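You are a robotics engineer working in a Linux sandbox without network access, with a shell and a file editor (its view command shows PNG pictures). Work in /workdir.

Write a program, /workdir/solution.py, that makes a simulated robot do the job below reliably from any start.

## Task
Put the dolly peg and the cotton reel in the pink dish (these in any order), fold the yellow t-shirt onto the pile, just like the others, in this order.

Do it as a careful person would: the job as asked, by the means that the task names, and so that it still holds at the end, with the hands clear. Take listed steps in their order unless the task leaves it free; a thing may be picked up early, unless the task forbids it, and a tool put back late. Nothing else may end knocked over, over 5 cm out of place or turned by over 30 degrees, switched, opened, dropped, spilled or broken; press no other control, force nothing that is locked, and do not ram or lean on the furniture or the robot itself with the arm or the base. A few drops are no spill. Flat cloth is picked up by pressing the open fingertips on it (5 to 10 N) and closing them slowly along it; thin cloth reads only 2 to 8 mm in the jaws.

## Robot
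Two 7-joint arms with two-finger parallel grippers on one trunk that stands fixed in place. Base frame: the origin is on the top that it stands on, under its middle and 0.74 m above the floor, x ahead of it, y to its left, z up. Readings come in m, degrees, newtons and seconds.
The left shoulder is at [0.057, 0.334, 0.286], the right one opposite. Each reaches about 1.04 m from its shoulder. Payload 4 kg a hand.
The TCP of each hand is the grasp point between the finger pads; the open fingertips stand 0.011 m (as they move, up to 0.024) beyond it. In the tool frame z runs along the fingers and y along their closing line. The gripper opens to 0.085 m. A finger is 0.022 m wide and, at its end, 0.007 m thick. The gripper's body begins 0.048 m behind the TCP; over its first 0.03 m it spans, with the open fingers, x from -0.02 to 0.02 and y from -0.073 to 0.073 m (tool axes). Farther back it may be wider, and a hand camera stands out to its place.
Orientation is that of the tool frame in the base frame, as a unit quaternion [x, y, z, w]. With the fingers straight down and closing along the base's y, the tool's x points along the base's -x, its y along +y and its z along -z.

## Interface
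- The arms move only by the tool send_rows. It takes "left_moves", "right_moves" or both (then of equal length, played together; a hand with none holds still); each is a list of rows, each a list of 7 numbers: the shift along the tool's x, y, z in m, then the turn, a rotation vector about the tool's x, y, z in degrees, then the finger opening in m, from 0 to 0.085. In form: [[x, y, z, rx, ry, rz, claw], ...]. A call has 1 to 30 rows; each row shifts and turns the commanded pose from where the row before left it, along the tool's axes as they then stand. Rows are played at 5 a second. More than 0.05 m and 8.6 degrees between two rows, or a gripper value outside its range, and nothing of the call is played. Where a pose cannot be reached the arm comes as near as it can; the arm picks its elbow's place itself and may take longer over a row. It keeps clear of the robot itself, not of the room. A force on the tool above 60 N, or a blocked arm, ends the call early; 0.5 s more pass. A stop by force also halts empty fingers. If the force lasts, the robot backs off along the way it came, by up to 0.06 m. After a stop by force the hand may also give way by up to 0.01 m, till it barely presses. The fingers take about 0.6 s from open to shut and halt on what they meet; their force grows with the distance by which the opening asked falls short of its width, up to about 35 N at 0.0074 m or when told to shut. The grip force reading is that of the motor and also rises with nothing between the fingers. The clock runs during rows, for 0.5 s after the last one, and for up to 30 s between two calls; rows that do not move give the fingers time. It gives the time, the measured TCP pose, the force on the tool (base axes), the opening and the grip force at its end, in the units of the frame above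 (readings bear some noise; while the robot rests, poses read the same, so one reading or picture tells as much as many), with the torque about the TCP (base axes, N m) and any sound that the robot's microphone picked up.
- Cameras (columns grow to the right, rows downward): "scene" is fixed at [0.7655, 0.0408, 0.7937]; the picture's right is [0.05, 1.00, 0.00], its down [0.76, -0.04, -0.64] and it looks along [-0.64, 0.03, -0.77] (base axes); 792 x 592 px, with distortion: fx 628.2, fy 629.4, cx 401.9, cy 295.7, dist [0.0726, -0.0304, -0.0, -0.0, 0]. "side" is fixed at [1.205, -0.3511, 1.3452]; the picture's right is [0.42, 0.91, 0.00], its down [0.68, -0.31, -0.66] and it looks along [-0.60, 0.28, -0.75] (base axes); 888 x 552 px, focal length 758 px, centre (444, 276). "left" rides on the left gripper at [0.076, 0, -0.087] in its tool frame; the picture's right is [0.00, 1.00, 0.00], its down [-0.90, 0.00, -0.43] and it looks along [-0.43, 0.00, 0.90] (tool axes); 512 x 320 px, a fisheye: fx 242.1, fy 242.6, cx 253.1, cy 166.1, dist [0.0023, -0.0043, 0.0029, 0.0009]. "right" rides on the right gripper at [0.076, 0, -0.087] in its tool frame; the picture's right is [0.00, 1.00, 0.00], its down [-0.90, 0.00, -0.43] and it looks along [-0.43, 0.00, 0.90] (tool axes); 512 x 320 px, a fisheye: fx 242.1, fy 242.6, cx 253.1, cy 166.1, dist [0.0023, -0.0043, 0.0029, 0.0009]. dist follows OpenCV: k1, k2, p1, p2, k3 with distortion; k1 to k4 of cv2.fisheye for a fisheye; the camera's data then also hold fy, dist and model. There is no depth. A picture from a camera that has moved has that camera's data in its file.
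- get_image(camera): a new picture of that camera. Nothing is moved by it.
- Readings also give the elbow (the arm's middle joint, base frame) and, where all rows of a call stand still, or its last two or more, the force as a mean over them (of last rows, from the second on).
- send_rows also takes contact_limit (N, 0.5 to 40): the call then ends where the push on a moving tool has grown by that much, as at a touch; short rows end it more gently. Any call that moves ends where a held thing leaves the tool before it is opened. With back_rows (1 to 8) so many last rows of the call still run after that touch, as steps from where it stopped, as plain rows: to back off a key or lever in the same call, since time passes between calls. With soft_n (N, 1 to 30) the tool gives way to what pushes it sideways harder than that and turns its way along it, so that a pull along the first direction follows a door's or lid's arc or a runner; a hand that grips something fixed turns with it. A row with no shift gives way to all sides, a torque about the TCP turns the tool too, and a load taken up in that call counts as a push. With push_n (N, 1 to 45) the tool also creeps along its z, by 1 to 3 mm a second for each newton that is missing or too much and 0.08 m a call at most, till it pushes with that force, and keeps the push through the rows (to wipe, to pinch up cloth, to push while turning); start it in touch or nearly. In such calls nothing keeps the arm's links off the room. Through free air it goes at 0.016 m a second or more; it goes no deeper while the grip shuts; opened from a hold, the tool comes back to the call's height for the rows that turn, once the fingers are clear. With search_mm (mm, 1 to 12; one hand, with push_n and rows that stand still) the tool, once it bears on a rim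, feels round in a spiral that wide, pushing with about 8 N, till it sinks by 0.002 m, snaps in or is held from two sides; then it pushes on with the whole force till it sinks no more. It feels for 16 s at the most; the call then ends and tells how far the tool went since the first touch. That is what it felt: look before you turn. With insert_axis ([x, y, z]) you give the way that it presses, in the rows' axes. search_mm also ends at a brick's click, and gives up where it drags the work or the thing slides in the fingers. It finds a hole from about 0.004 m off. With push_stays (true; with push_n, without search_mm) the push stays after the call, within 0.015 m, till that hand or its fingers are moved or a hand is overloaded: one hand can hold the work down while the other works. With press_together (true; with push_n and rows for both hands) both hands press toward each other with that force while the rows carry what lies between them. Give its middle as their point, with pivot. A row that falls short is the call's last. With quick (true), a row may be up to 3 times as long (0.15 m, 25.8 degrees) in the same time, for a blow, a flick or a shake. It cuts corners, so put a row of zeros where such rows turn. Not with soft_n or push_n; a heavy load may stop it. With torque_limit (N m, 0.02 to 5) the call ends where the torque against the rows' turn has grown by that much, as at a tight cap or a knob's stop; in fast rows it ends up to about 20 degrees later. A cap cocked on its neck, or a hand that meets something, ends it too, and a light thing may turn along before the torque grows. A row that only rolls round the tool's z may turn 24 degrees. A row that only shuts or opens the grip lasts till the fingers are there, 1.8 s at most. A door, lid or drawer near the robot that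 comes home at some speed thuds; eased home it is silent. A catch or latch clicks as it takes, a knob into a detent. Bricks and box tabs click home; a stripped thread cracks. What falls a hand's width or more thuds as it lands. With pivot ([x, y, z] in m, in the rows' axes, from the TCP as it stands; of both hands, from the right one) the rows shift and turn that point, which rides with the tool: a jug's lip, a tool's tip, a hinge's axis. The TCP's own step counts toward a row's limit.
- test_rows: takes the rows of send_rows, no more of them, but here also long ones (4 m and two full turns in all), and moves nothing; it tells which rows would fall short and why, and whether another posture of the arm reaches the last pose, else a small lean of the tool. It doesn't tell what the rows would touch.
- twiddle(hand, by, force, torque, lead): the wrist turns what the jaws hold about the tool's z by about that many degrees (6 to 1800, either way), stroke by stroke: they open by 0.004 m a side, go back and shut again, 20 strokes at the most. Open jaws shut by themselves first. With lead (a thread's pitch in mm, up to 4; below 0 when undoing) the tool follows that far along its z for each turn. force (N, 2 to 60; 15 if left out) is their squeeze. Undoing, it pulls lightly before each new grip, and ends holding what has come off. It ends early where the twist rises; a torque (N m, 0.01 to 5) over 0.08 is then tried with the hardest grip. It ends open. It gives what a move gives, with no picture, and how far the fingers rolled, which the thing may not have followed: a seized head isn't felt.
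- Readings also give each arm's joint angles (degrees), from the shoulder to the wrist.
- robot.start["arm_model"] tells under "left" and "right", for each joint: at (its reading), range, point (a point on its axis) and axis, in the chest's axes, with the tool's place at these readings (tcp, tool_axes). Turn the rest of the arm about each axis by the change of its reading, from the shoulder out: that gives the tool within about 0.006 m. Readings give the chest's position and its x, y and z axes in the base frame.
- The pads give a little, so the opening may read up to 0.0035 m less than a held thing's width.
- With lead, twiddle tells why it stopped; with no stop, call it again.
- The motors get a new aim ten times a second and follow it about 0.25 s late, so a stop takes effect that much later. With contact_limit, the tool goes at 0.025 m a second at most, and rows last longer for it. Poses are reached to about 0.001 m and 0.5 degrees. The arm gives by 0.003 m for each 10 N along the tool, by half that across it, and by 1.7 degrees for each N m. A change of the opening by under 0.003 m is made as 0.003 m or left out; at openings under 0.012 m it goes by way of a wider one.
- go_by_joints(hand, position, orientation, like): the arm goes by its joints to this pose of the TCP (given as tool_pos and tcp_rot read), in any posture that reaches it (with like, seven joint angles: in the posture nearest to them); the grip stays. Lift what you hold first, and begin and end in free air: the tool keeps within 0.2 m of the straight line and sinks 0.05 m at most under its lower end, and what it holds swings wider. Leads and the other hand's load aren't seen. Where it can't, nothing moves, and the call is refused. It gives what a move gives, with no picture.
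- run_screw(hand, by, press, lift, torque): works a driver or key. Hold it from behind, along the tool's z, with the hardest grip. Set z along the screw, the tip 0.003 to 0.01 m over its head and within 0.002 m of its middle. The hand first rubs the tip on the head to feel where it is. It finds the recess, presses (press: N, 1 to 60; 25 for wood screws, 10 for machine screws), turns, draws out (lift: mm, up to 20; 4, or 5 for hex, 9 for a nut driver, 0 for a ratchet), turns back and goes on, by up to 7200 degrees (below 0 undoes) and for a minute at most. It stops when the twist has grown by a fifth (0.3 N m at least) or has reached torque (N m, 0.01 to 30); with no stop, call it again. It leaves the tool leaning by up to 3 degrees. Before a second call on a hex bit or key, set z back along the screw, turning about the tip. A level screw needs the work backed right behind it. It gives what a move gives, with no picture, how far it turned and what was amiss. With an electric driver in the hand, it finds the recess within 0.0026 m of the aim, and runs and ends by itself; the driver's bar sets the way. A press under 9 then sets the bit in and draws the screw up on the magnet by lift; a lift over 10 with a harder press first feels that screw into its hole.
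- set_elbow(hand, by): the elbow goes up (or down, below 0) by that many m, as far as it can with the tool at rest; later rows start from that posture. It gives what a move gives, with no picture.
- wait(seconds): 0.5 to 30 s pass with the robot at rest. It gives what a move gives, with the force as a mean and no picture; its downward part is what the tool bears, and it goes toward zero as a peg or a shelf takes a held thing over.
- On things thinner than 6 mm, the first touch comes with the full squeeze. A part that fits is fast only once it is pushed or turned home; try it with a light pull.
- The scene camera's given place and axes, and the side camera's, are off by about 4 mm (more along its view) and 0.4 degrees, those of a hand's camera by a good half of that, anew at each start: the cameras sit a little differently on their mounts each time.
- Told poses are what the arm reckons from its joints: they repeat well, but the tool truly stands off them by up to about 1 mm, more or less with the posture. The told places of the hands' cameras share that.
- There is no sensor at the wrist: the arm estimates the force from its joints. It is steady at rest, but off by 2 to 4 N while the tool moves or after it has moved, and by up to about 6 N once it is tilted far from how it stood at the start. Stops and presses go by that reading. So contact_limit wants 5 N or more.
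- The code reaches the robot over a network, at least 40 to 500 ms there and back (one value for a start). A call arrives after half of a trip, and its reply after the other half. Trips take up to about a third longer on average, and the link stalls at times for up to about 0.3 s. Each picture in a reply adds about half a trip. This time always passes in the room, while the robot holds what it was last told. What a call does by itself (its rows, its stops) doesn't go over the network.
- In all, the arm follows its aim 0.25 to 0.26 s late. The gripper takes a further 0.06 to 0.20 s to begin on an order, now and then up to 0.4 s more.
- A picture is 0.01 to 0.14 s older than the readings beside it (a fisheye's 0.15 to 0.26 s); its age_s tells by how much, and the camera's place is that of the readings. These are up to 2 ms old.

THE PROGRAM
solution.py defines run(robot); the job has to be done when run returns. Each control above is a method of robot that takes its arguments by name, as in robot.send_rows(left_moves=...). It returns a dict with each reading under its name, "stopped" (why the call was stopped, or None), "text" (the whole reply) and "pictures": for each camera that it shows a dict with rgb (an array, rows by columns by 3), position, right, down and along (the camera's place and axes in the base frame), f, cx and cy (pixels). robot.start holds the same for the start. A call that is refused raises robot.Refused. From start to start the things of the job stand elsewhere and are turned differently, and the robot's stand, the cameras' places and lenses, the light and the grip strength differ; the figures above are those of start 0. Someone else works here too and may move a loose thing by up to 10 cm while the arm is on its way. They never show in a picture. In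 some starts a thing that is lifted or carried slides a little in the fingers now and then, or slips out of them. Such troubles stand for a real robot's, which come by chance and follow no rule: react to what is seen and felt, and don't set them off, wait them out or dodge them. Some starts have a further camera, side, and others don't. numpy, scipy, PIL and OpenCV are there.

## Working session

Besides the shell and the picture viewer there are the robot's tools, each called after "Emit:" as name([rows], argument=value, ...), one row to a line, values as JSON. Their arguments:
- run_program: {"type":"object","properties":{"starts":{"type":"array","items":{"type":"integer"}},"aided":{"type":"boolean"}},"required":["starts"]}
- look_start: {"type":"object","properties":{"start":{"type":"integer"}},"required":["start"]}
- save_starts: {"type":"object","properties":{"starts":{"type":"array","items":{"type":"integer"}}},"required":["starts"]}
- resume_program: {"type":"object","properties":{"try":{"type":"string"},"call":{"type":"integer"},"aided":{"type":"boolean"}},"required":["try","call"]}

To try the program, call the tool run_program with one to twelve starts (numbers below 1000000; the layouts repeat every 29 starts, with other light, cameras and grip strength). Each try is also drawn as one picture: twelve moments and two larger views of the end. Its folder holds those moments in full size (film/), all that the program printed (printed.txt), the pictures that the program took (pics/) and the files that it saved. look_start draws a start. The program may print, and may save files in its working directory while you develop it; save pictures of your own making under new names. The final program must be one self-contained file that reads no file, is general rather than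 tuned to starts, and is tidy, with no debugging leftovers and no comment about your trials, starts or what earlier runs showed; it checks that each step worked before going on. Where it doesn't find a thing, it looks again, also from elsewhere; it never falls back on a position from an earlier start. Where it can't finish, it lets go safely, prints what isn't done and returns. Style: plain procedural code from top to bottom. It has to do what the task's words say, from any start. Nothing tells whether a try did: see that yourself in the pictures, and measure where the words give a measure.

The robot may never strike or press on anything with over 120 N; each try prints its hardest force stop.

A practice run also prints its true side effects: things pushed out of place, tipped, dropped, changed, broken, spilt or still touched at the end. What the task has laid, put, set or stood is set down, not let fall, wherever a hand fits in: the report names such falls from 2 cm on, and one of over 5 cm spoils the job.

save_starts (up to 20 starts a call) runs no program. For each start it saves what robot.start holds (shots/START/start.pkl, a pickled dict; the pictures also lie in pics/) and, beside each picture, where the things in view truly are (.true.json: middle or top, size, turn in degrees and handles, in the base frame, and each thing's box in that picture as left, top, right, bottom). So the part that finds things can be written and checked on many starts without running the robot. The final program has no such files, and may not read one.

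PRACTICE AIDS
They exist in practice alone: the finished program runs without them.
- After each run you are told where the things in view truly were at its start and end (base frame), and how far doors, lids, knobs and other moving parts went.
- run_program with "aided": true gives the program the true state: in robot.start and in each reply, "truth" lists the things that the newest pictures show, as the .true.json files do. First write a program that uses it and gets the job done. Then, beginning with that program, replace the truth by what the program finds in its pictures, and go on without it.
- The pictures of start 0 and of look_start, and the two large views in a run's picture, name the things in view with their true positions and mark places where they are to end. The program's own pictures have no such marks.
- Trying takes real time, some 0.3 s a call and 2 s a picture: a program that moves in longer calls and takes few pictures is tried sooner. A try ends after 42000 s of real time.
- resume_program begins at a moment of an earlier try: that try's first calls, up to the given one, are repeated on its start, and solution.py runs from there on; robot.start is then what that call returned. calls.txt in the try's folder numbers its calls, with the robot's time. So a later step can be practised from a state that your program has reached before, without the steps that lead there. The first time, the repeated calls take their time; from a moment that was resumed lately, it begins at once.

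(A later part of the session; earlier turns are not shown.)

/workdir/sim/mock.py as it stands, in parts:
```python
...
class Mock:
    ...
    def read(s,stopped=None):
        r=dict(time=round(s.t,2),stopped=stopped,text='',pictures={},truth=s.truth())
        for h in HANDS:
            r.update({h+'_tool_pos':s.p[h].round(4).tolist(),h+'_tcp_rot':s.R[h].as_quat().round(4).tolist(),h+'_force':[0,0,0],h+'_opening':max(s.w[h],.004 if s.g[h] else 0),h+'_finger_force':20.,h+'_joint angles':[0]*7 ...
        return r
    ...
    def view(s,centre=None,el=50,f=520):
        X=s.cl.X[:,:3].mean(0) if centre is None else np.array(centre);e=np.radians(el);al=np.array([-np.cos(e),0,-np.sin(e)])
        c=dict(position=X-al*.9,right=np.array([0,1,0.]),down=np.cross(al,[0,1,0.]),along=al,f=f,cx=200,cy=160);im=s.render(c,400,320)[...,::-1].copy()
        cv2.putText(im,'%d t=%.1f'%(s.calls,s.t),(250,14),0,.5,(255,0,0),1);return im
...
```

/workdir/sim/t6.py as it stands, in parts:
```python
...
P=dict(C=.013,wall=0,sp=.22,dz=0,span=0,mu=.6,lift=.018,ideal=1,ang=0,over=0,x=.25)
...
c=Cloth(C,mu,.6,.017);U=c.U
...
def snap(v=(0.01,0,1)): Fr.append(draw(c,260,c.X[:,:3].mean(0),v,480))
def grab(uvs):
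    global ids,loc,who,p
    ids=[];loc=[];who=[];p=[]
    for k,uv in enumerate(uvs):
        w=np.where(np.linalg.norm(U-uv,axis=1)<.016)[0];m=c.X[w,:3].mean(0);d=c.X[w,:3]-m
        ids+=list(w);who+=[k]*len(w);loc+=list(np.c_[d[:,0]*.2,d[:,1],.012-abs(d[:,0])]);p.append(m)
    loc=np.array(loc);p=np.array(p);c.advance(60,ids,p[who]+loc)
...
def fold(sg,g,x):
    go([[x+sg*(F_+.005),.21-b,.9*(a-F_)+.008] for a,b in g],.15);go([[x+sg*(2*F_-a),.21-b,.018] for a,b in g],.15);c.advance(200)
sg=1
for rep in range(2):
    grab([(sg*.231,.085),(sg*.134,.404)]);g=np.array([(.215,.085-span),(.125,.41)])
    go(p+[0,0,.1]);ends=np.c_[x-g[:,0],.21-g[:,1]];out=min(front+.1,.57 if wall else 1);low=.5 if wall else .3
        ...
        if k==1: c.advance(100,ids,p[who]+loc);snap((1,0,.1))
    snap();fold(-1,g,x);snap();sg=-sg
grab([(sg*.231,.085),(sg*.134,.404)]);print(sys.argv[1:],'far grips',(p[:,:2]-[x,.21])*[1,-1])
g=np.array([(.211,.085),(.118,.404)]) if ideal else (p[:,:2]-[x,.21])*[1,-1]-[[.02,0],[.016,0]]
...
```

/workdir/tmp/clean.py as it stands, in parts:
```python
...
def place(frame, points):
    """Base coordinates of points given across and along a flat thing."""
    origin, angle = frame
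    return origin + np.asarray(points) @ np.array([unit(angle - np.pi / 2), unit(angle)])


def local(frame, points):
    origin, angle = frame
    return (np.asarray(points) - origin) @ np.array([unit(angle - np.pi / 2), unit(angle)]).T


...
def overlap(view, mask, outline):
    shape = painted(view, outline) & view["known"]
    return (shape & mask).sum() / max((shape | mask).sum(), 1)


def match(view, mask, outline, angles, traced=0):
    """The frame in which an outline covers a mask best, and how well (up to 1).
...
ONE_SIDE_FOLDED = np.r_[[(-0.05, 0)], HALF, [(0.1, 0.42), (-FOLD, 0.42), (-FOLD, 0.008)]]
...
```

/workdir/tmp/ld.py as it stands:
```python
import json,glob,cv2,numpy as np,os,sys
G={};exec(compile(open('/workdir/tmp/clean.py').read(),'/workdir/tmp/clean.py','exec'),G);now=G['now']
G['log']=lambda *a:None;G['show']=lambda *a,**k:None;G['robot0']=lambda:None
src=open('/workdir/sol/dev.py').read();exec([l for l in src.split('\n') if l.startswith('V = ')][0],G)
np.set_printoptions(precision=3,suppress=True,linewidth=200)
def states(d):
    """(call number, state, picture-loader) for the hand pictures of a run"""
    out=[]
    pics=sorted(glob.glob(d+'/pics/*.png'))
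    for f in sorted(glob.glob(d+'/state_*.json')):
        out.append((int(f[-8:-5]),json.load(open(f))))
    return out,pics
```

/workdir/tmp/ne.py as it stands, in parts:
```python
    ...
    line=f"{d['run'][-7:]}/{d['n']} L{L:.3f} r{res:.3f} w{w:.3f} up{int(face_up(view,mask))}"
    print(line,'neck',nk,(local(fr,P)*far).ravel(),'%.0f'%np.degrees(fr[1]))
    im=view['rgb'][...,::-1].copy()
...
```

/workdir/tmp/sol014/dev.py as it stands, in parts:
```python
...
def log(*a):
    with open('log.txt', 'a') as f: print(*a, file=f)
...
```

View /workdir/tmp/o.png

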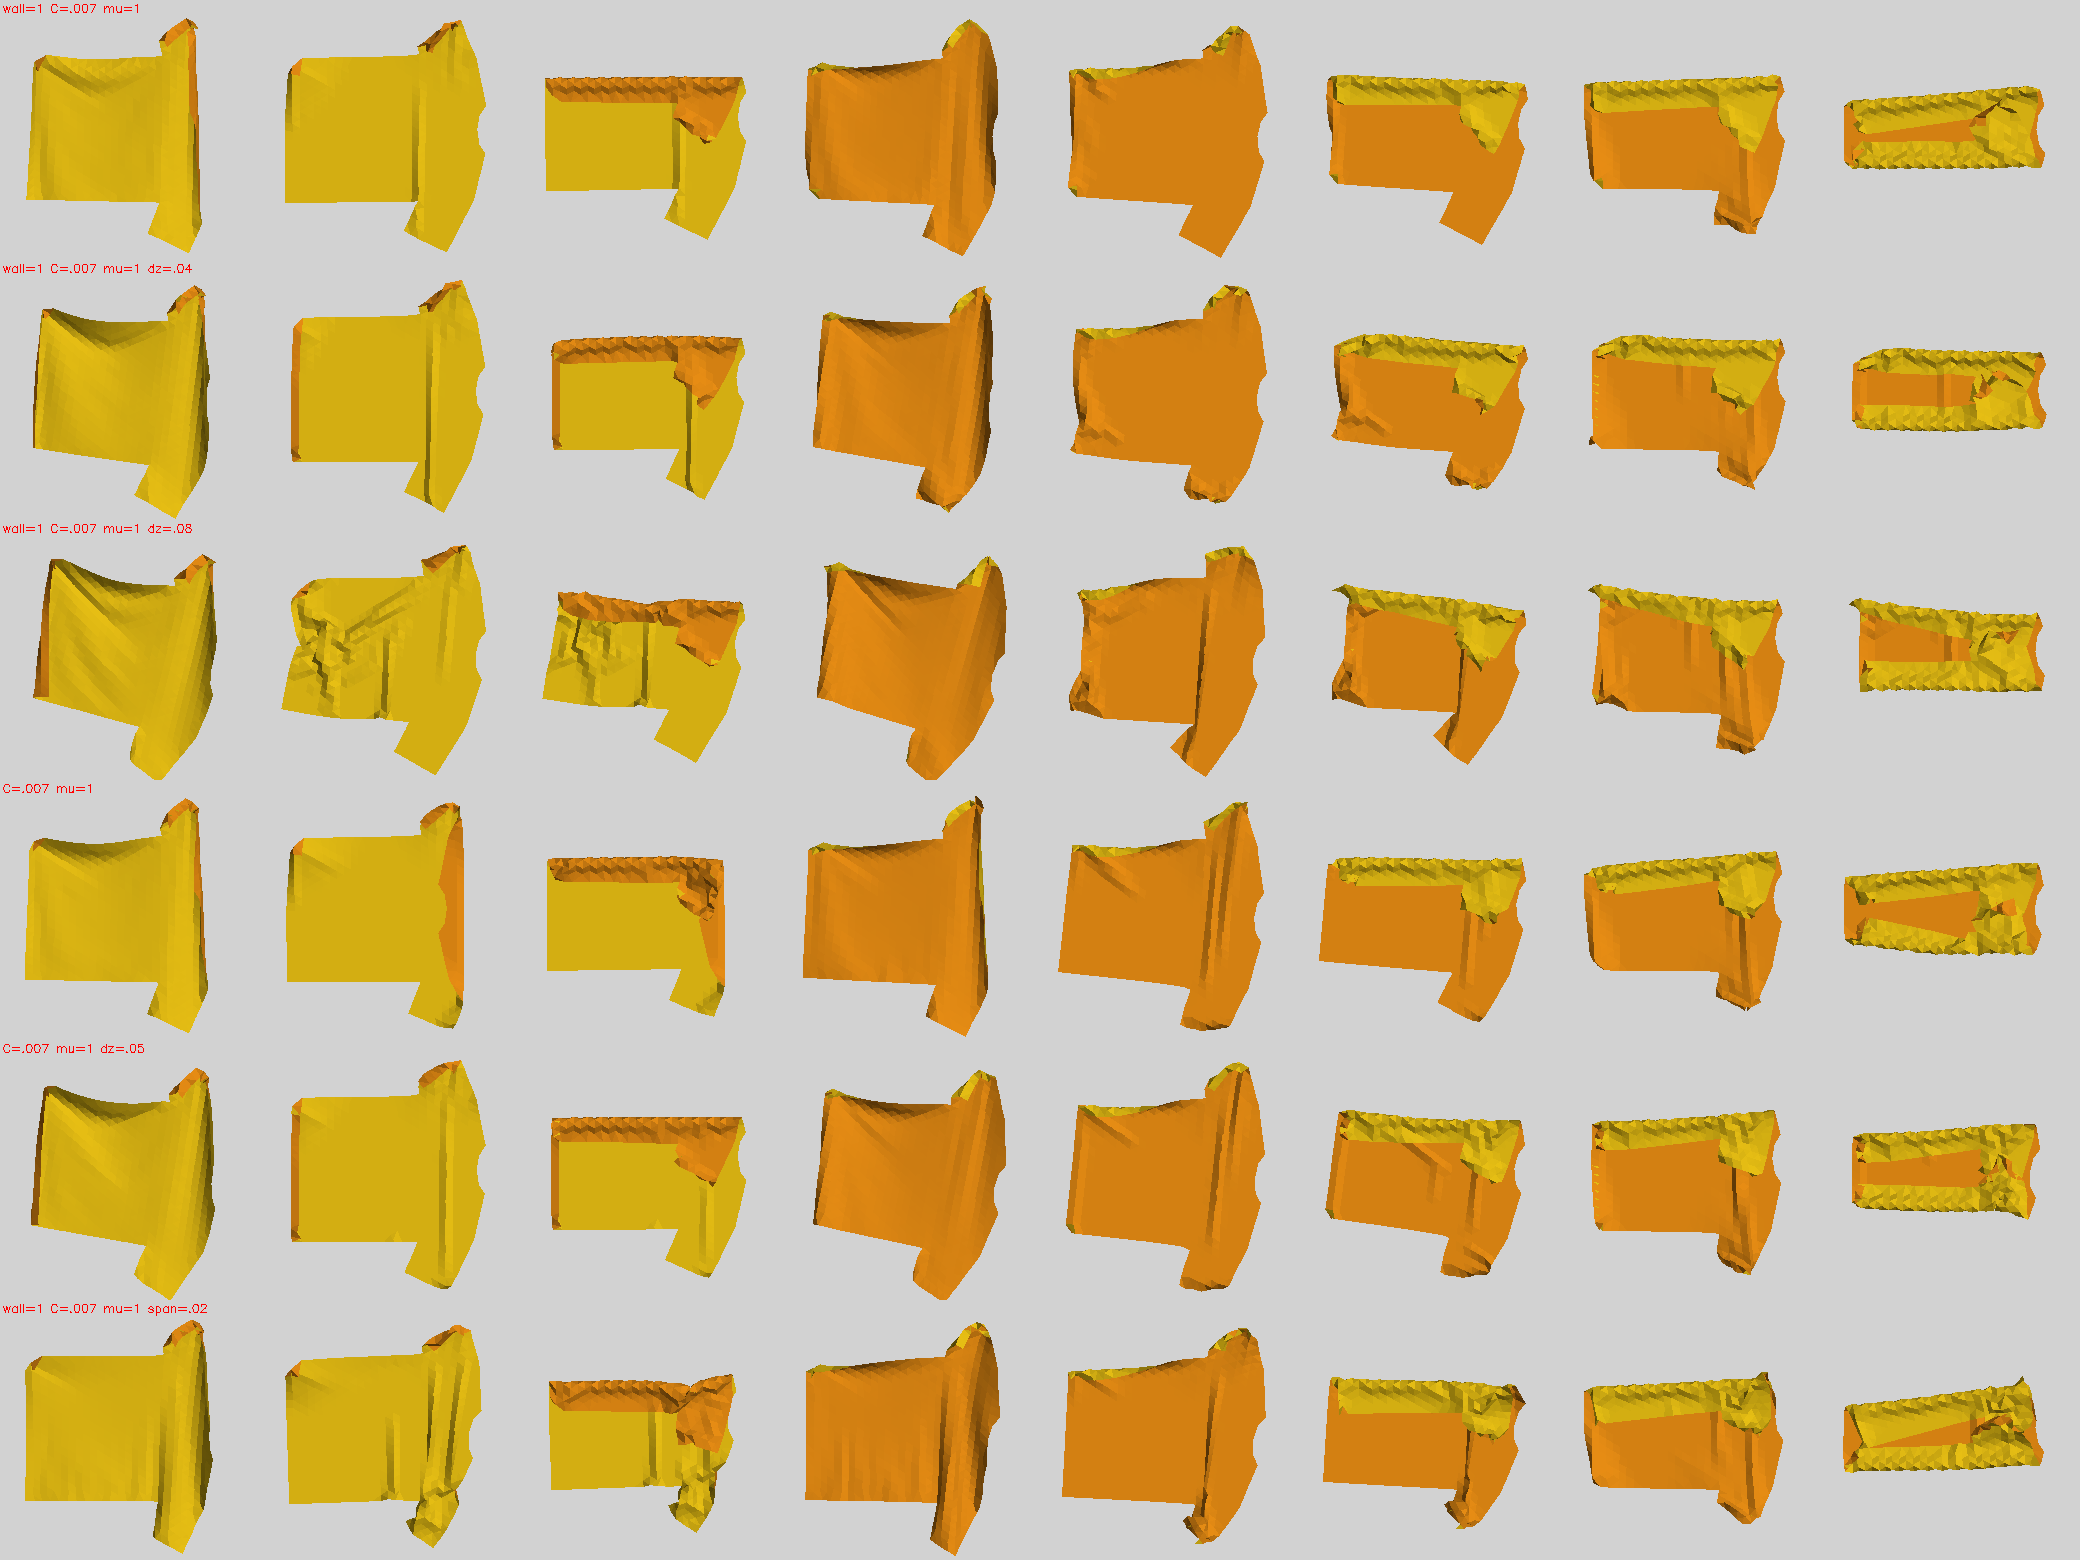

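```bash
cd /workdir/sim; python3 - <<'E'
s=open('t6.py').read()
s=s.replace("    snap();fold(-1,g,x);snap();sg=-sg","""    X=c.X[:,:3];N=np.cross(X[c.T[:,1]]-X[c.T[:,0]],X[c.T[:,2]]-X[c.T[:,0]]);N/=np.linalg.norm(N,axis=1)[:,None];m=U[c.T].mean(1)
    w=N[m[:,0]*sg<.07,2];M.append(round(100*np.mean(w*np.sign(w.mean())<.9)))
    snap();fold(-1,g,x);snap();sg=-sg""").replace("sg=1\n","sg=1;M=[]\n").replace("for rep in range(2)","for rep in range(int(P.get('n',2)))")
s=s.replace("print(sys.argv[1:],'far grips',(p[:,:2]-[x,.21])*[1,-1])","print(*sys.argv[2:],M,((p[:,:2]-[x,.21])*[1,-1]).round(3).ravel())")
s=s.replace("grab([(sg*.231,.085),(sg*.134,.404)]);g=np.array([(.215,.085-span),(.125,.41)])","sx,sy=P.get('sx',.231),P.get('sy',.085);grab([(sg*sx,sy),(sg*.134,.404)]);g=np.array([(sx-.016,sy-span),(P.get('hx',.125),.41)])")
open('t6.py','w').write(s)
E
for w in 1 0; do for C in .006 .008; do for v in "span=0" "span=-.015" "span=-.03" "span=-.015 hx=.11" "dz=-.025" "sp=.35" "sx=.195 sy=.06" "sx=.16 sy=.045"; do echo "wall=$w C=$C mu=1 n=3 $v"; done; done; done | xargs -P2 -L1 python3 t6.py x
```

```text
wall=1 C=.006 mu=1 n=3 span=-.015 [7, 3, 17] [0.226 0.086 0.133 0.407]
wall=1 C=.006 mu=1 n=3 span=0 [17, 16, 16] [0.23  0.086 0.134 0.403]
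wall=1 C=.006 mu=1 n=3 span=-.015 hx=.11 [19, 33, 32] [0.182 0.099 0.15  0.396]
wall=1 C=.006 mu=1 n=3 span=-.03 [32, 33, 18] [0.236 0.114 0.136 0.419]
wall=1 C=.006 mu=1 n=3 dz=-.025 [13, 12, 26] [0.229 0.09  0.133 0.405]
wall=1 C=.006 mu=1 n=3 sp=.35 [3, 5, 12] [0.229 0.097 0.132 0.403]
wall=1 C=.006 mu=1 n=3 sx=.16 sy=.045 [1, 27, 17] [0.21  0.095 0.112 0.393]
wall=1 C=.006 mu=1 n=3 sx=.195 sy=.06 [0, 8, 18] [0.235 0.098 0.106 0.377]
wall=1 C=.008 mu=1 n=3 span=-.015 [2, 7, 6] [0.234 0.096 0.136 0.41 ]
wall=1 C=.008 mu=1 n=3 span=0 [10, 19, 23] [0.205 0.123 0.136 0.401]
wall=1 C=.008 mu=1 n=3 span=-.015 hx=.11 [15, 0, 16] [0.216 0.108 0.15  0.397]
wall=1 C=.008 mu=1 n=3 span=-.03 [5, 15, 6] [0.234 0.104 0.137 0.422]
wall=1 C=.008 mu=1 n=3 sp=.35 [9, 18, 16] [0.224 0.087 0.133 0.405]
wall=1 C=.008 mu=1 n=3 dz=-.025 [13, 25, 21] [0.184 0.076 0.135 0.405]
wall=1 C=.008 mu=1 n=3 sx=.195 sy=.06 [7, 6, 6] [0.239 0.092 0.127 0.392]
wall=1 C=.008 mu=1 n=3 sx=.16 sy=.045 [11, 7, 20] [0.228 0.095 0.134 0.405]
wall=0 C=.006 mu=1 n=3 span=0 [13, 13, 24] [0.214 0.09  0.134 0.409]
wall=0 C=.006 mu=1 n=3 span=-.015 [26, 17, 11] [0.217 0.114 0.135 0.412]
wall=0 C=.006 mu=1 n=3 span=-.03 [32, 20, 29] [0.214 0.129 0.137 0.417]
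wall=0 C=.006 mu=1 n=3 span=-.015 hx=.11 [17, 16, 24] [0.26  0.081 0.149 0.413]
wall=0 C=.006 mu=1 n=3 sp=.35 [17, 12, 23] [0.228 0.099 0.132 0.405]
wall=0 C=.006 mu=1 n=3 dz=-.025 [19, 9, 12] [0.235 0.099 0.136 0.407]
wall=0 C=.006 mu=1 n=3 sx=.16 sy=.045 [1, 1, 7] [0.25  0.095 0.134 0.412]
wall=0 C=.006 mu=1 n=3 sx=.195 sy=.06 [6, 8, 1] [0.236 0.091 0.136 0.406]
wall=0 C=.008 mu=1 n=3 span=0 [1, 7, 19] [0.237 0.097 0.135 0.408]
wall=0 C=.008 mu=1 n=3 span=-.015 [21, 25, 20] [0.224 0.105 0.136 0.411]
wall=0 C=.008 mu=1 n=3 span=-.03 [27, 27, 30] [0.213 0.134 0.135 0.413]
wall=0 C=.008 mu=1 n=3 span=-.015 hx=.11 [23, 20, 24] [0.232 0.095 0.15  0.4  ]
wall=0 C=.008 mu=1 n=3 dz=-.025 [13, 10, 20] [0.227 0.109 0.134 0.406]
wall=0 C=.008 mu=1 n=3 sp=.35 [11, 1, 0] [0.229 0.092 0.13  0.405]
wall=0 C=.008 mu=1 n=3 sx=.195 sy=.06 [1, 44, 1] [0.238 0.092 0.134 0.405]
wall=0 C=.008 mu=1 n=3 sx=.16 sy=.045 [1, 11, 1] [0.239 0.092 0.134 0.404]
```

```bash
cd /workdir/tmp; python3 - <<'E'
s=open('ne.py').read()
s=s.replace("    print(line,'neck',nk,(local(fr,P)*far).ravel(),'%.0f'%np.degrees(fr[1]))","""    A,B=np.moveaxis(local(fr,view['xy'])*far,-1,0);ch=(abs(A)<.075)&(B>.1)&(B<.26)
    h,sa,v=np.moveaxis(view['hsv'].astype(int),-1,0);rgb=view['rgb'].astype(float)
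    sh=np.log(rgb[...,1].astype('f4')+5);bp=cv2.GaussianBlur(sh,(0,0),1.5)-cv2.GaussianBlur(sh,(0,0),4)
    inner=G['grown'](view,G['coloured'](view,'yellow'),-.012)
    rough=lambda z:100*np.sqrt((bp[inner&z]**2).mean())
    print(line,'blue',(G['coloured'](view,'blue')&ch).sum(),'notyellow',((rgb[...,2]>.75*rgb[...,0])&ch&mask).sum(),'whole %.2f'%overlap(view,mask,place(fr,ONE_SIDE_FOLDED*far)),'rough hem %.1f body %.1f'%(rough((A<0)&(B>L-.08)),rough((A>0)&(A<.1)&(B>.19))))""")
open('ne2.py','w').write(s)
E
python3 ne2.py 014
```

```text
_start0/120 L0.367 r0.002 w0.196 up0 blue 0 notyellow 0 whole 0.70 rough hem 4.0 body 1.8
_start0/150 L0.360 r0.020 w0.087 up0 blue 0 notyellow 0 whole 0.55 rough hem 5.2 body 2.3
_start1/160 L0.441 r0.010 w0.296 up0 blue 0 notyellow 0 whole 0.69 rough hem 6.0 body 1.6
_start1/175 L0.352 r0.002 w0.209 up0 blue 0 notyellow 27 whole 0.69 rough hem 3.5 body 7.5
_start1/189 L0.421 r0.004 w0.209 up0 blue 0 notyellow 0 whole 0.87 rough hem 8.4 body 1.3
_start1/204 L0.416 r0.004 w0.227 up1 blue 288 notyellow 445 whole 0.91 rough hem 5.2 body 3.4
start10/140 L0.364 r0.003 w0.223 up1 blue 105 notyellow 219 whole 0.73 rough hem 6.3 body 4.1
start10/152 L0.394 r0.005 w0.219 up0 blue 0 notyellow 0 whole 0.75 rough hem 8.1 body 6.0
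start10/166 L0.392 r0.006 w0.190 up0 blue 36 notyellow 83 whole 0.73 rough hem 6.8 body 4.8
start10/178 L0.414 r0.002 w0.214 up0 blue 0 notyellow 0 whole 0.80 rough hem 10.0 body 7.6
start13/99 L0.374 r0.025 w0.087 up0 blue 43 notyellow 105 whole 0.55 rough hem 2.6 body 3.9
start13/115 L0.397 r0.013 w0.181 up0 blue 0 notyellow 0 whole 0.74 rough hem 5.9 body 3.0
start13/129 L0.410 r0.005 w0.208 up1 blue 202 notyellow 325 whole 0.86 rough hem 4.4 body 2.0
start13/145 L0.400 r0.006 w0.214 up0 blue 0 notyellow 0 whole 0.81 rough hem 3.1 body 2.9
start13/159 L0.416 r0.005 w0.224 up1 blue 172 notyellow 336 whole 0.89 rough hem 4.9 body 6.5
start13/174 L0.406 r0.005 w0.204 up0 blue 0 notyellow 0 whole 0.83 rough hem 5.2 body 2.5
start13/189 L0.409 r0.005 w0.224 up1 blue 313 notyellow 469 whole 0.88 rough hem 4.5 body 2.2
start13/203 L0.408 r0.005 w0.215 up0 blue 0 notyellow 0 whole 0.88 rough hem 3.1 body 4.3
start13/216 L0.411 r0.029 w0.189 up1 blue 292 notyellow 447 whole 0.77 rough hem 1.7 body 1.8
_start2/94 L0.415 r0.027 w0.108 up0 blue 0 notyellow 0 whole 0.66 rough hem 2.5 body 2.6
_start2/106 L0.405 r0.006 w0.214 up1 blue 322 notyellow 452 whole 0.87 rough hem 4.1 body 3.9
_start2/118 L0.406 r0.004 w0.219 up0 blue 0 notyellow 0 whole 0.87 rough hem 3.6 body 2.5
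_start2/130 L0.420 r0.003 w0.232 up1 blue 349 notyellow 511 whole 0.92 rough hem 4.1 body 2.8
_start2/142 L0.401 r0.006 w0.227 up0 blue 0 notyellow 0 whole 0.86 rough hem 3.3 body 3.5
_start2/154 L0.414 r0.002 w0.225 up1 blue 431 notyellow 579 whole 0.90 rough hem 3.2 body 4.2
_start2/166 L0.395 r0.006 w0.216 up0 blue 0 notyellow 0 whole 0.82 rough hem 3.6 body 4.0
_start2/178 L0.414 r0.003 w0.215 up1 blue 384 notyellow 530 whole 0.87 rough hem 2.9 body 3.5
_start2/191 L0.411 r0.006 w0.244 up0 blue 0 notyellow 0 whole 0.91 rough hem 2.6 body 2.0
start22/118 L0.385 r0.004 w0.197 up0 blue 0 notyellow 0 whole 0.78 rough hem 8.0 body 2.2
start22/132 L0.418 r0.005 w0.222 up1 blue 87 notyellow 234 whole 0.91 rough hem 4.2 body 1.2
start22/147 L0.420 r0.004 w0.220 up0 blue 0 notyellow 0 whole 0.90 rough hem 4.6 body 1.6
_start3/106 L0.431 r0.017 w0.129 up1 blue 650 notyellow 839 whole 0.71 rough hem 10.1 body 3.6
_start3/121 L0.406 r0.004 w0.213 up0 blue 0 notyellow 0 whole 0.79 rough hem 5.0 body 5.6
_start3/137 L0.416 r0.004 w0.232 up1 blue 211 notyellow 347 whole 0.93 rough hem 3.9 body 1.3
_start3/156 L0.426 r0.002 w0.231 up0 blue 0 notyellow 0 whole 0.88 rough hem 4.1 body 1.3
_start3/172 L0.420 r0.005 w0.229 up0 blue 0 notyellow 1 whole 0.89 rough hem 4.8 body 1.5
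_start3/188 L0.424 r0.004 w0.225 up0 blue 0 notyellow 0 whole 0.90 rough hem 4.3 body 1.6
_start3/203 L0.416 r0.004 w0.228 up1 blue 387 notyellow 547 whole 0.93 rough hem 2.7 body 6.3
_start3/219 L0.427 r0.004 w0.217 up0 blue 0 notyellow 0 whole 0.88 rough hem 8.8 body 1.7
_start4/164 L0.464 r0.011 w0.087 up0 blue 0 notyellow 0 whole 0.68 rough hem 2.1 body 2.7
_start5/131 L0.394 r0.009 w0.185 up0 blue 0 notyellow 0 whole 0.75 rough hem 7.8 body 6.6
_start5/145 L0.416 r0.003 w0.240 up1 blue 173 notyellow 291 whole 0.91 rough hem 6.1 body 2.2
_start5/162 L0.424 r0.004 w0.234 up0 blue 0 notyellow 0 whole 0.92 rough hem 3.2 body 1.3
_start6/114 L0.398 r0.006 w0.229 up0 blue 0 notyellow 0 whole 0.84 rough hem 2.8 body 1.1
_start7/102 L0.399 r0.020 w0.132 up0 blue 0 notyellow 0 whole 0.67 rough hem 5.5 body 3.2
_start7/116 L0.361 r0.004 w0.181 up0 blue 0 notyellow 0 whole 0.69 rough hem 12.3 body 4.4
_start7/130 L0.410 r0.002 w0.237 up1 blue 150 notyellow 236 whole 0.85 rough hem 6.1 body 4.4
_start7/145 L0.418 r0.003 w0.227 up0 blue 0 notyellow 0 whole 0.88 rough hem 3.1 body 2.7
_start7/159 L0.402 r0.005 w0.233 up1 blue 162 notyellow 236 whole 0.85 rough hem 4.1 body 2.7
_start7/174 L0.412 r0.002 w0.225 up0 blue 0 notyellow 0 whole 0.84 rough hem 4.2 body 2.8
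_start7/188 L0.416 r0.003 w0.217 up0 blue 62 notyellow 118 whole 0.85 rough hem 3.6 body 2.8
```

```bash
cd /workdir/runs; python3 - <<'E'
import re,glob,collections,numpy as np
for b in ('010','011','012','013','014'):
    D=collections.defaultdict(list);R=collections.defaultdict(lambda:[0,0,0])
    for f in glob.glob(f'{b}_start*/log.txt'):
        lt=lr=0
        for l in open(f):
            m=re.match(r'(\d+) t=([\d.]+) real=(\d+) (\S+) (.*)',l)
            if not m: continue
            t,r=float(m[2]),int(m[3])
            if t:
                if 'push_n' in l: D[(m[4].split('/')[1],re.findall(r"moves': (\d+)",l)[0],l.count('moves'))].append((t-lt,r-lr))
                k='push' if 'push_n' in l else '/'.join(m[4].split('/')[:2]);R[k][0]+=t-lt;R[k][1]+=r-lr;R[k][2]+=1
                lt=t
            else: R['img'][1]+=r-lr;R['img'][2]+=1
            lr=r
    print(b,{k:(len(v),*np.median(v,0).round(1).tolist(),np.min(v,0)[0].round(1).item()) for k,v in D.items()})
tot=sum(v[1] for v in R.values())
for k,v in sorted(R.items(),key=lambda e:-e[1][1])[:16]: print(k,'%.0f%%'%(100*v[1]/tot),'n',v[2],'robot %.1f real %.0f'%(v[0]/v[2],v[1]/v[2]))
E
grep -n "push_n" ../tmp/sol_011/4_cloth.py ../tmp/sol012/4_cloth.py ../tmp/sol013/4_cloth.py -B3 | cut -c1-190
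```

```text
010 {('dry', '4', 2): (9, 2.0, 6.0, 1.8)}
011 {('draw_out', '4', 1): (24, 3.9, 328.0, 2.9), ('find_sleeve', '4', 1): (12, 7.0, 282.0, 2.8), ('fold_far_side', '4', 2): (9, 7.3, 251.0, 3.4), ('fold_in_half', '4', 2): (8, 6.9, 224.5, 3.5), ('put_on_pile', '4', 2): (3, 7.5, 232.0, 5.5)}
012 {('draw_out', '4', 1): (50, 3.9, 221.0, 1.8), ('lay_flat', '4', 2): (33, 7.4, 365.0, 3.4), ('fold_far_side', '4', 2): (5, 7.9, 423.0, 7.4), ('fold_in_half', '4', 2): (3, 11.2, 483.0, 7.5), ('put_on_pile', '4', 1): (1, 2.2, 26.0, 2.2)}
013 {('trail', '4', 1): (175, 3.4, 113.0, 1.8), ('draw_out', '4', 1): (33, 3.5, 187.0, 1.7), ('lay_flat', '4', 2): (8, 7.5, 292.5, 3.6), ('fold_far_side', '4', 2): (2, 7.6, 347.0, 7.5), ('fold_in_half', '4', 2): (1, 7.8, 485.0, 7.8), ('put_on_pile', '4', 2): (1, 8.2, 477.0, 8.2)}
014 {('trail', '4', 1): (48, 5.0, 261.0, 2.5), ('draw_out', '4', 1): (25, 4.6, 196.0, 2.8), ('lay_flat', '4', 2): (50, 7.6, 297.0, 2.9), ('fold_far_side', '4', 2): (6, 8.0, 323.5, 4.0), ('fold_in_half', '4', 2): (5, 4.1, 178.0, 3.6), ('put_on_pile', '4', 2): (5, 7.8, 387.0, 5.0), ('lay_flat', '4', 1): (5, 3.1, 136.0, 2.2)}
push 32% n 144 robot 6.8 real 278
carry/lay_flat 13% n 97 robot 4.9 real 163
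carry/trail 11% n 57 robot 6.2 real 235
carry/draw_out 8% n 67 robot 4.3 real 159
carry/lay_down 6% n 62 robot 3.4 real 125
look_at/trail 5% n 47 robot 3.6 real 128
let_go/lay_down 4% n 124 robot 1.7 real 45
img 3% n 766 robot 0.0 real 5
pinch/draw_out 2% n 25 robot 3.7 real 104
let_go/draw_out 2% n 44 robot 1.6 real 57
let_go/put_down 2% n 44 robot 1.6 real 49
pinch/lay_flat 2% n 55 robot 5.1 real 38
look_over/fold_sides 1% n 126 robot 3.0 real 12
carry/put_on_pile 1% n 7 robot 3.4 real 206
pinch/trail 1% n 49 robot 3.4 real 27
look_at/find 1% n 84 robot 3.3 real 13
../tmp/sol_011/4_cloth.py-60-    ways = {hand: [(backed(pose, above), PINCH), (backed(pose, pose[2] + 0.011 * np.linalg.norm(pose[4:])), PINCH)]
../tmp/sol_011/4_cloth.py-61-            for hand, pose in poses.items()}
../tmp/sol_011/4_cloth.py-62-    move(robot, ways)
../tmp/sol_011/4_cloth.py:63:    set_grip(robot, {hand: [PINCH, 0.75 * PINCH, 0.5 * PINCH, 0.0] for hand in poses}, push_n=8)
--
../tmp/sol012/4_cloth.py-69-    """Press the open fingertips on the cloth and shut them; true if every hand has some."""
../tmp/sol012/4_cloth.py-70-    move(robot, {hand: [(backed(pose, pose[2] + 0.085), opening),
../tmp/sol012/4_cloth.py-71-                        (backed(pose, pose[2] + 0.011 * np.linalg.norm(pose[4:])), opening)] for hand, pose in poses.items()})
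../tmp/sol012/4_cloth.py:72:    set_grip(robot, {hand: opening * np.array([1, 0.75, 0.5, 0]) for hand in poses}, push_n=8)
--
../tmp/sol013/4_cloth.py-75-    """Press the open fingertips on the cloth and shut them; true if every hand has some."""
../tmp/sol013/4_cloth.py-76-    move(robot, {hand: [(raised(pose, 0.085), opening), (raised(pose, 0.011 * np.linalg.norm(pose[4:])), opening)]
../tmp/sol013/4_cloth.py-77-                 for hand, pose in poses.items()})
../tmp/sol013/4_cloth.py:78:    set_grip(robot, {hand: opening * np.array([1, 0.75, 0.5, 0]) for hand in poses}, push_n=8)
```

```bash
cd /workdir/runs; python3 - <<'E'
import re,glob
rows=[]
for f in sorted(glob.glob('014_start*/log.txt')):
    L=open(f).read().split('\n');lt=0;prev={}
    for i,l in enumerate(L):
        m=re.match(r'(\d+) t=([\d.]+) real=(\d+) (\S+) (.*)',l)
        if not m or not float(m[2]): continue
        t=float(m[2]);cur={}
        for k in (1,2):
            h=re.match(r'\s+([lr]) \[(.*?)\] F\[(.*?)\] o([\d.]+) g([\d.]+)',L[i+k])
            if not h: break
            cur[h[1]]=(float(h[2].split(',')[2]),[float(v) for v in h[3].split(',')],float(h[4]),float(h[5]))
        if 'push_n' in l: rows.append((t-lt,f[9:11],m[4].split('/')[1][:8],' | '.join('z%.1f>%.1f Fz%.1f>%.1f o%.1f g%.0f'%(prev[h][0]*1e3,c[0]*1e3,prev[h][1][2],c[1][2],c[2]*1e3,c[3]) for h,c in cur.items())))
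        prev.update(cur);lt=t
rows.sort()
for r in rows[::3]: print('%.1f'%r[0],*r[1:])
E
```

```text
2.2 3/ lay_flat z28.7>26.5 Fz0.5>6.8 o3.5 g21
2.8 11 trail z32.9>29.3 Fz0.9>10.8 o8.8 g14
2.9 5/ lay_flat z31.7>26.4 Fz-1.2>8.9 o2.4 g38 | z32.3>25.3 Fz0.2>7.2 o3.2 g28
3.2 1/ draw_out z32.2>28.2 Fz0.0>8.1 o3.6 g41
3.4 5/ draw_out z31.9>25.7 Fz0.0>8.7 o2.4 g38
3.6 22 draw_out z33.0>27.1 Fz1.2>8.3 o5.5 g14
3.6 2/ draw_out z32.8>26.3 Fz0.8>7.8 o3.2 g29
3.7 13 trail z41.5>33.6 Fz1.2>7.2 o4.4 g37
3.8 4/ draw_out z34.4>27.7 Fz0.2>9.3 o4.3 g34
4.0 5/ fold_far z32.5>26.9 Fz-0.7>6.9 o2.4 g38 | z30.5>25.8 Fz-0.9>7.7 o3.2 g38
4.1 4/ draw_out z35.5>28.4 Fz0.4>8.4 o4.1 g33
4.1 6/ trail z38.8>34.6 Fz1.6>7.3 o4.3 g42
4.4 7/ trail z42.7>32.7 Fz0.0>10.3 o4.8 g42
4.4 10 trail z34.1>28.4 Fz1.6>7.4 o4.4 g27
4.7 11 draw_out z35.4>27.4 Fz-0.7>7.7 o4.3 g24
4.9 0/ trail z42.7>31.7 Fz1.8>7.2 o4.5 g34
5.0 6/ put_on_p z38.6>32.5 Fz0.0>9.3 o6.7 g36 | z40.7>34.6 Fz0.8>12.3 o4.9 g41
5.4 10 trail z34.3>26.5 Fz2.2>6.1 o3.3 g27
6.9 13 lay_flat z32.9>26.1 Fz-0.5>7.0 o2.4 g5 | z34.2>27.2 Fz-0.4>6.3 o3.2 g37
7.0 3/ lay_flat z33.3>26.3 Fz-0.7>8.2 o0.0 g2 | z31.4>27.1 Fz0.1>6.5 o3.2 g7
7.2 11 trail z34.1>28.7 Fz-0.8>8.2 o8.8 g11
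7.2 22 lay_flat z31.6>26.4 Fz-0.2>7.6 o2.9 g5 | z33.7>27.0 Fz-0.2>8.9 o4.0 g8
7.2 7/ lay_flat z32.1>27.0 Fz-1.2>7.9 o3.2 g7 | z34.1>27.9 Fz-0.5>8.5 o3.8 g27
7.3 3/ lay_flat z30.9>26.8 Fz-1.6>7.6 o3.2 g35 | z31.3>26.9 Fz1.2>7.2 o3.8 g11
7.4 11 trail z32.4>26.0 Fz-1.9>7.0 o3.6 g24
7.4 10 lay_flat z32.1>26.4 Fz0.2>8.0 o3.3 g6 | z33.3>25.7 Fz1.6>7.8 o2.9 g4
7.4 3/ lay_flat z32.6>26.4 Fz-0.1>8.1 o2.1 g17 | z32.3>27.0 Fz0.4>8.1 o3.5 g7
7.5 0/ lay_flat z32.3>26.4 Fz2.2>7.4 o2.6 g5 | z34.0>29.4 Fz-0.6>8.4 o4.5 g35
7.5 22 fold_far z32.1>26.5 Fz-1.4>7.7 o2.9 g8 | z32.5>26.1 Fz1.0>8.1 o4.4 g21
7.5 4/ draw_out z31.9>26.6 Fz0.5>8.4 o4.1 g9
7.6 11 draw_out z32.4>26.4 Fz-1.3>7.2 o3.6 g10
7.6 13 lay_flat z32.0>26.1 Fz-0.1>7.5 o2.4 g4 | z33.5>25.9 Fz0.2>10.0 o3.2 g23
7.7 13 lay_flat z33.6>26.4 Fz0.4>8.6 o1.2 g1 | z35.6>25.8 Fz-0.5>10.4 o4.4 g37
7.7 5/ lay_flat z31.8>26.8 Fz-1.4>7.7 o2.7 g23 | z33.8>27.7 Fz0.3>8.1 o4.4 g11
7.8 5/ put_on_p z37.5>31.1 Fz-0.2>9.1 o4.8 g38 | z40.0>27.5 Fz-1.3>8.5 o2.4 g38
7.8 3/ trail z33.8>27.1 Fz0.8>8.1 o3.5 g9
7.9 7/ lay_flat z32.2>26.9 Fz0.1>7.5 o2.9 g27 | z31.7>26.3 Fz0.7>9.1 o3.5 g8
8.1 6/ trail z34.3>28.0 Fz2.4>8.6 o5.9 g23
8.2 13 lay_flat z32.2>26.4 Fz0.8>7.7 o2.7 g5 | z34.2>27.8 Fz0.2>8.2 o3.6 g8
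8.5 6/ fold_far z31.9>27.4 Fz0.9>8.3 o4.1 g8 | z31.4>26.3 Fz-1.4>7.4 o3.5 g9
8.8 22 put_on_p z38.0>31.5 Fz1.7>7.3 o7.9 g9 | z40.8>31.7 Fz-0.8>8.9 o7.9 g20
9.3 4/ trail z34.6>26.4 Fz0.8>8.3 o3.2 g9
11.2 13 lay_flat z31.6>26.0 Fz0.8>7.4 o0.3 g2 | z32.4>26.6 Fz0.0>7.0 o3.2 g8
11.3 7/ fold_far z32.6>26.6 Fz0.4>8.5 o2.9 g15 | z32.5>26.3 Fz0.7>9.1 o2.9 g10
11.4 1/ draw_out z31.7>26.3 Fz-1.1>8.3 o3.6 g10
11.6 2/ lay_flat z31.4>26.8 Fz0.9>8.1 o3.2 g28 | z31.7>26.6 Fz0.2>7.9 o2.8 g13
11.7 4/ draw_out z31.7>26.6 Fz0.3>8.2 o3.5 g10
12.3 7/ lay_flat z31.6>26.7 Fz-1.8>8.2 o3.2 g7 | z32.6>26.2 Fz0.4>7.7 o3.8 g10
```

```bash
cd /workdir/tmp; cat kin.py; cat ../sim/go2.py ../sim/go4.py ../sim/two.sh ../sol/build.sh ed.py
```

```text
from ld import *
from piles import *
import time
globals().update({k:G[k] for k in 'place unit strain HANDS OTHER SIDE rest_pose plan'.split()})
V=G['V'];V.update(eval(os.environ.get('V','{}')))
what=sys.argv[1].split(',');ns=[int(a) for a in sys.argv[2].split(',')] if len(sys.argv)>2 else sorted(PILES)
pp=G['plan_pair'];out=[]
def spy(*a,**k):
    t=time.time();b=pp(*a,**k);tr=plan({h:[(p,None) for p in w] for h,w in b[2].items()},b[1])
    c=np.array([[strain(h,tr[h][k,:6],tr[OTHER[h]][k,:6])[0] for h in HANDS] for k in range(len(tr['left']))]);k=c.max(1).argmax()
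    d=lambda p:'%4.0f|%3.0f %3.0f'%tuple(np.degrees(p[3:6]))
    out.append('%.1f L%.1f R%.1f @%d/%d take l(%s) r(%s) end l(%s) r(%s) %.1fs'%(b[0],*c.max(0),k,len(c),d(b[1]['left']),d(b[1]['right']),d(tr['left'][-1]),d(tr['right'][-1]),time.time()-t))
    if os.environ.get('D'):
        for k in range(len(c)): print(k,c[k].round(1),tr['left'][k,:3],d(tr['left'][k]),tr['right'][k,:3],d(tr['right'][k]))
    raise StopIteration
G['plan_pair']=spy
def grid(w,l): return np.mgrid[-w/2:w/2:.002,-l/2:l/2:.002].reshape(2,-1).T
for n in ns:
    x,y,a=PILES[n];now['table'],now['room']=table(n);now['pile']=(np.array([x,y]),np.radians(a));G['choose_work_place']();now['grip']={h:0 for h in HANDS}
    for h in HANDS: now[h]=rest_pose(h)
    if os.environ.get('REV'): now['hands']=now['hands'][::-1]
    near=SIDE[now['hands'][0]];wx,wy=now['work'];fr=(np.array([wx,wy+near*.21]),-near*np.pi/2);sx=min(now['table'][1][0]-.17,.33)
    for w in what:
      try:
        if w=='lay': G['lay_flat'](None,fr[1],place(fr,np.array([(.228,.09),(.137,.407)])*[-near,1]),.228)
        if w=='diag':
            f2=(np.array([wx+.17,wy+near*.14]),fr[1]-near*.87);G['lay_flat'](None,f2[1],place(f2,np.array([(.228,.09),(.125,.38)])*[-near,1]),.228)
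        if w=='tee':
            f2=(np.array([max(wx-.09,.15),wy]),0);G['lay_flat'](None,0,place(f2,np.array([(.2,.02),(.14,.305)])*[-near,1]),.255)
        if w=='far': G['fold_far_side'](None,fr,place(fr,np.array([(.228,.09),(.137,.407)])*[-near,1]),np.array([.087,.087]))
        if w=='half':
            now['shirt']=(np.array([sx,wy]),fr[1]);G['look_at_folded']=lambda *a:(place(now['shirt'],grid(.18,.415)),np.array([.18,.415]));G['fold_in_half'](None)
        if w=='put':
            c=abs(wy+near*.21);pull=max(c-.335,min(max(c-V['aside'],0),.22+abs(abs(wy)-.36)*0 if abs(wy)>.2 else 1));now['shirt']=(np.array([sx,wy+near*(.1-pull)]),fr[1]);G['look_at_folded']=lambda *a:(place(now['shirt'],grid(.18,.215)),np.array([.18,.215]));G['put_on_pile'](None)
      except StopIteration: print(n,(x,y,a),now['work'],w,out[-1])
import sys,os
from mock import *
from mont import mont
n=int(sys.argv[1])
d=f'/workdir/tmp/mock/x_start{n}';os.makedirs(d,exist_ok=True);os.chdir(d);os.system('rm -f *')
G={};exec(compile(open('/workdir/solution.py').read(),'/workdir/solution.py','exec'),G);now=G['now']
m=Mock(n,c=float(os.environ.get('C',.024)));t=time.time()
for k in('dolly peg','cotton reel','pink dish'): m.L.pop(k,None)
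def _run(robot):
    G['begin'](robot);G['survey'](robot);p=G['find_pile'](robot);now['pile']=(p[0],np.pi*(n%29 in(10,11))+G['wrap'](p[1],np.pi));G['choose_work_place']()
    sg=G['SIDE'][now['hands'][0]];x,y=now['work'];m.flat(np.array([x,y+sg*.21]),-sg*90,int(os.environ.get('UP',1)));U=m.cl.U
    X=m.cl.X;k=X[:,0]<x-.09;X[k,0]=2*(x-.09)-X[k,0];X[k,2]=.012;m.cl.advance(300)
    now['pictures']=[G['take_picture'](robot,h) for h in HANDS]
    ok=G['fold_sides'](robot,*G['look_over'](robot,now['work']+[.06,0],.52));print('sides',ok)
    ok=ok and G['fold_in_half'](robot);print('half',ok)
    ok=ok and G['put_on_pile'](robot);print('put',ok)
    print('neat',ok and G['lies_neatly'](robot))
G['_run']=_run;G['run'](m);print('sim %.0f real %.0f calls %d'%(m.t,time.time()-t,m.calls))
if m.film: mont(m.film[-48:],'film.png',8,250)
import sys,os
from mock import *
from mont import mont
n=int(sys.argv[1])
d=f'/workdir/tmp/mock/x_start{n}';os.makedirs(d,exist_ok=True);os.chdir(d);os.system('rm -f *')
G={};exec(compile(open('/workdir/solution.py').read(),'/workdir/solution.py','exec'),G);now=G['now']
G['V'].update(eval(os.environ.get('V','{}')))
C=float(os.environ.get('C',.024))
m=Mock(n,c=C,mut=float(os.environ.get('MU',.6)));t=time.time()
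for k in('dolly peg','cotton reel','pink dish'): m.L.pop(k,None)
def roll(s,z,at,r):
    "fold the part s>at over, about radius r (for z=0)"
    a=np.clip((s-at)/r,0,np.pi);rest=np.maximum(s-at-np.pi*r,0);R=r-z
    return np.where(s>at,at+R*np.sin(a)-rest,s),np.where(s>at,r-R*np.cos(a),z)
def _run(robot):
    G['begin'](robot);now['table']=(np.array(m.L['table'][::2]),np.array(m.L['table'][1::2]));now['room']=(now['table'][0]-.02,now['table'][1]+[.25,.03])
    P=m.L['folded teal t-shirt'];now['pile']=(np.array(P['centre'][:2]),np.radians(P['yaw']-90));G['choose_work_place']()
    for h in HANDS: G['stand_up'](robot,h,G['rest_pose'](h))
    sg=G['SIDE'][now['hands'][0]];x,y=now['work'];U=m.cl.U
    u,v=U[:,0].copy(),U[:,1].copy();z=0*u
    u,z=roll(u,z,.083,.004);u,z=roll(-u,z,.08,.0075);v,z=roll(v,z,.195,.019)
    fr=(np.array([x+.04,y+sg*.21]),-sg*np.pi/2);m.cl.X[:,:2]=G['place'](fr,np.c_[u,v]);m.cl.X[:,2]=z+.002;m.cl.V[:]=0;m.cl.advance(300)
    now['shirt']=(G['place'](fr,[0,.11]),fr[1])
    side=[];run=m.run
    def spy(T,goal):
        run(T,goal)
        if any(m.g.values()) and T<.3:
            a=now['pile'][1];side.append(np.vstack([draw(m.cl,260,np.r_[now['pile'][0],.14],(np.sin(a),-np.cos(a),.15),600),draw(m.cl,260,np.r_[now['pile'][0],.14],(np.cos(a),np.sin(a),.3),600)]))
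    m.run=spy
    try: print('put',G['put_on_pile'](robot),G['lies_neatly'](robot))
    except ZeroDivisionError as e: print('EXC',e)
    a=now['pile'][1];side.append(np.vstack([draw(m.cl,260,np.r_[now['pile'][0],.14],(np.sin(a),-np.cos(a),.15),600),draw(m.cl,260,np.r_[now['pile'][0],.05],(0.01,0,1),600)]))
    mont(side[-28::3],'side.png',5,260) if 0 else cv2.imwrite('side.png',np.hstack(side[:-1][-18::3]+side[-1:]))
G['_run']=_run;G['run'](m);print('sim %.0f real %.0f calls %d'%(m.t,time.time()-t,m.calls))
if m.film: mont(m.film[-48:],'film.png',4,400)
cd /workdir/sim; prog=$1; shift
for n in "$@"; do timeout 560 python $prog $n > ../tmp/m$n.txt 2>&1 & done; wait
for n in "$@"; do echo "== $n"; uniq ../tmp/m$n.txt | cut -c1-200 | tail -6; grep -E "^LOOK|^AGAIN|^SHOW|^STEP|^pair|STRAIN|^grips|^transfer|^END|Error|line " ../tmp/mock/x_start$n/log.txt | sed -e "s/{'centre.*//" | cut -c1-200; done
cd /workdir/sol; cat [1-9]_*.py > /workdir/tmp/clean.py; cat /workdir/tmp/clean.py dev.py > /workdir/solution.py; python -c "import ast;ast.parse(open('/workdir/solution.py').read())"
def sub(fn, old, new):
    fn='/workdir/sol/'+fn
    s=open(fn).read()
    assert s.count(old)==1, (fn, old, s.count(old))
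    open(fn,'w').write(s.replace(old,new))
def subdef(fn, name, new):
    fn='/workdir/sol/'+fn
    s=open(fn).read()
    a=s.index('def '+name+'(')
    b=s.find('\n\n\n',a)
    if b<0: b=len(s.rstrip('\n'))
    open(fn,'w').write(s[:a]+new.strip('\n')+s[b:])
```

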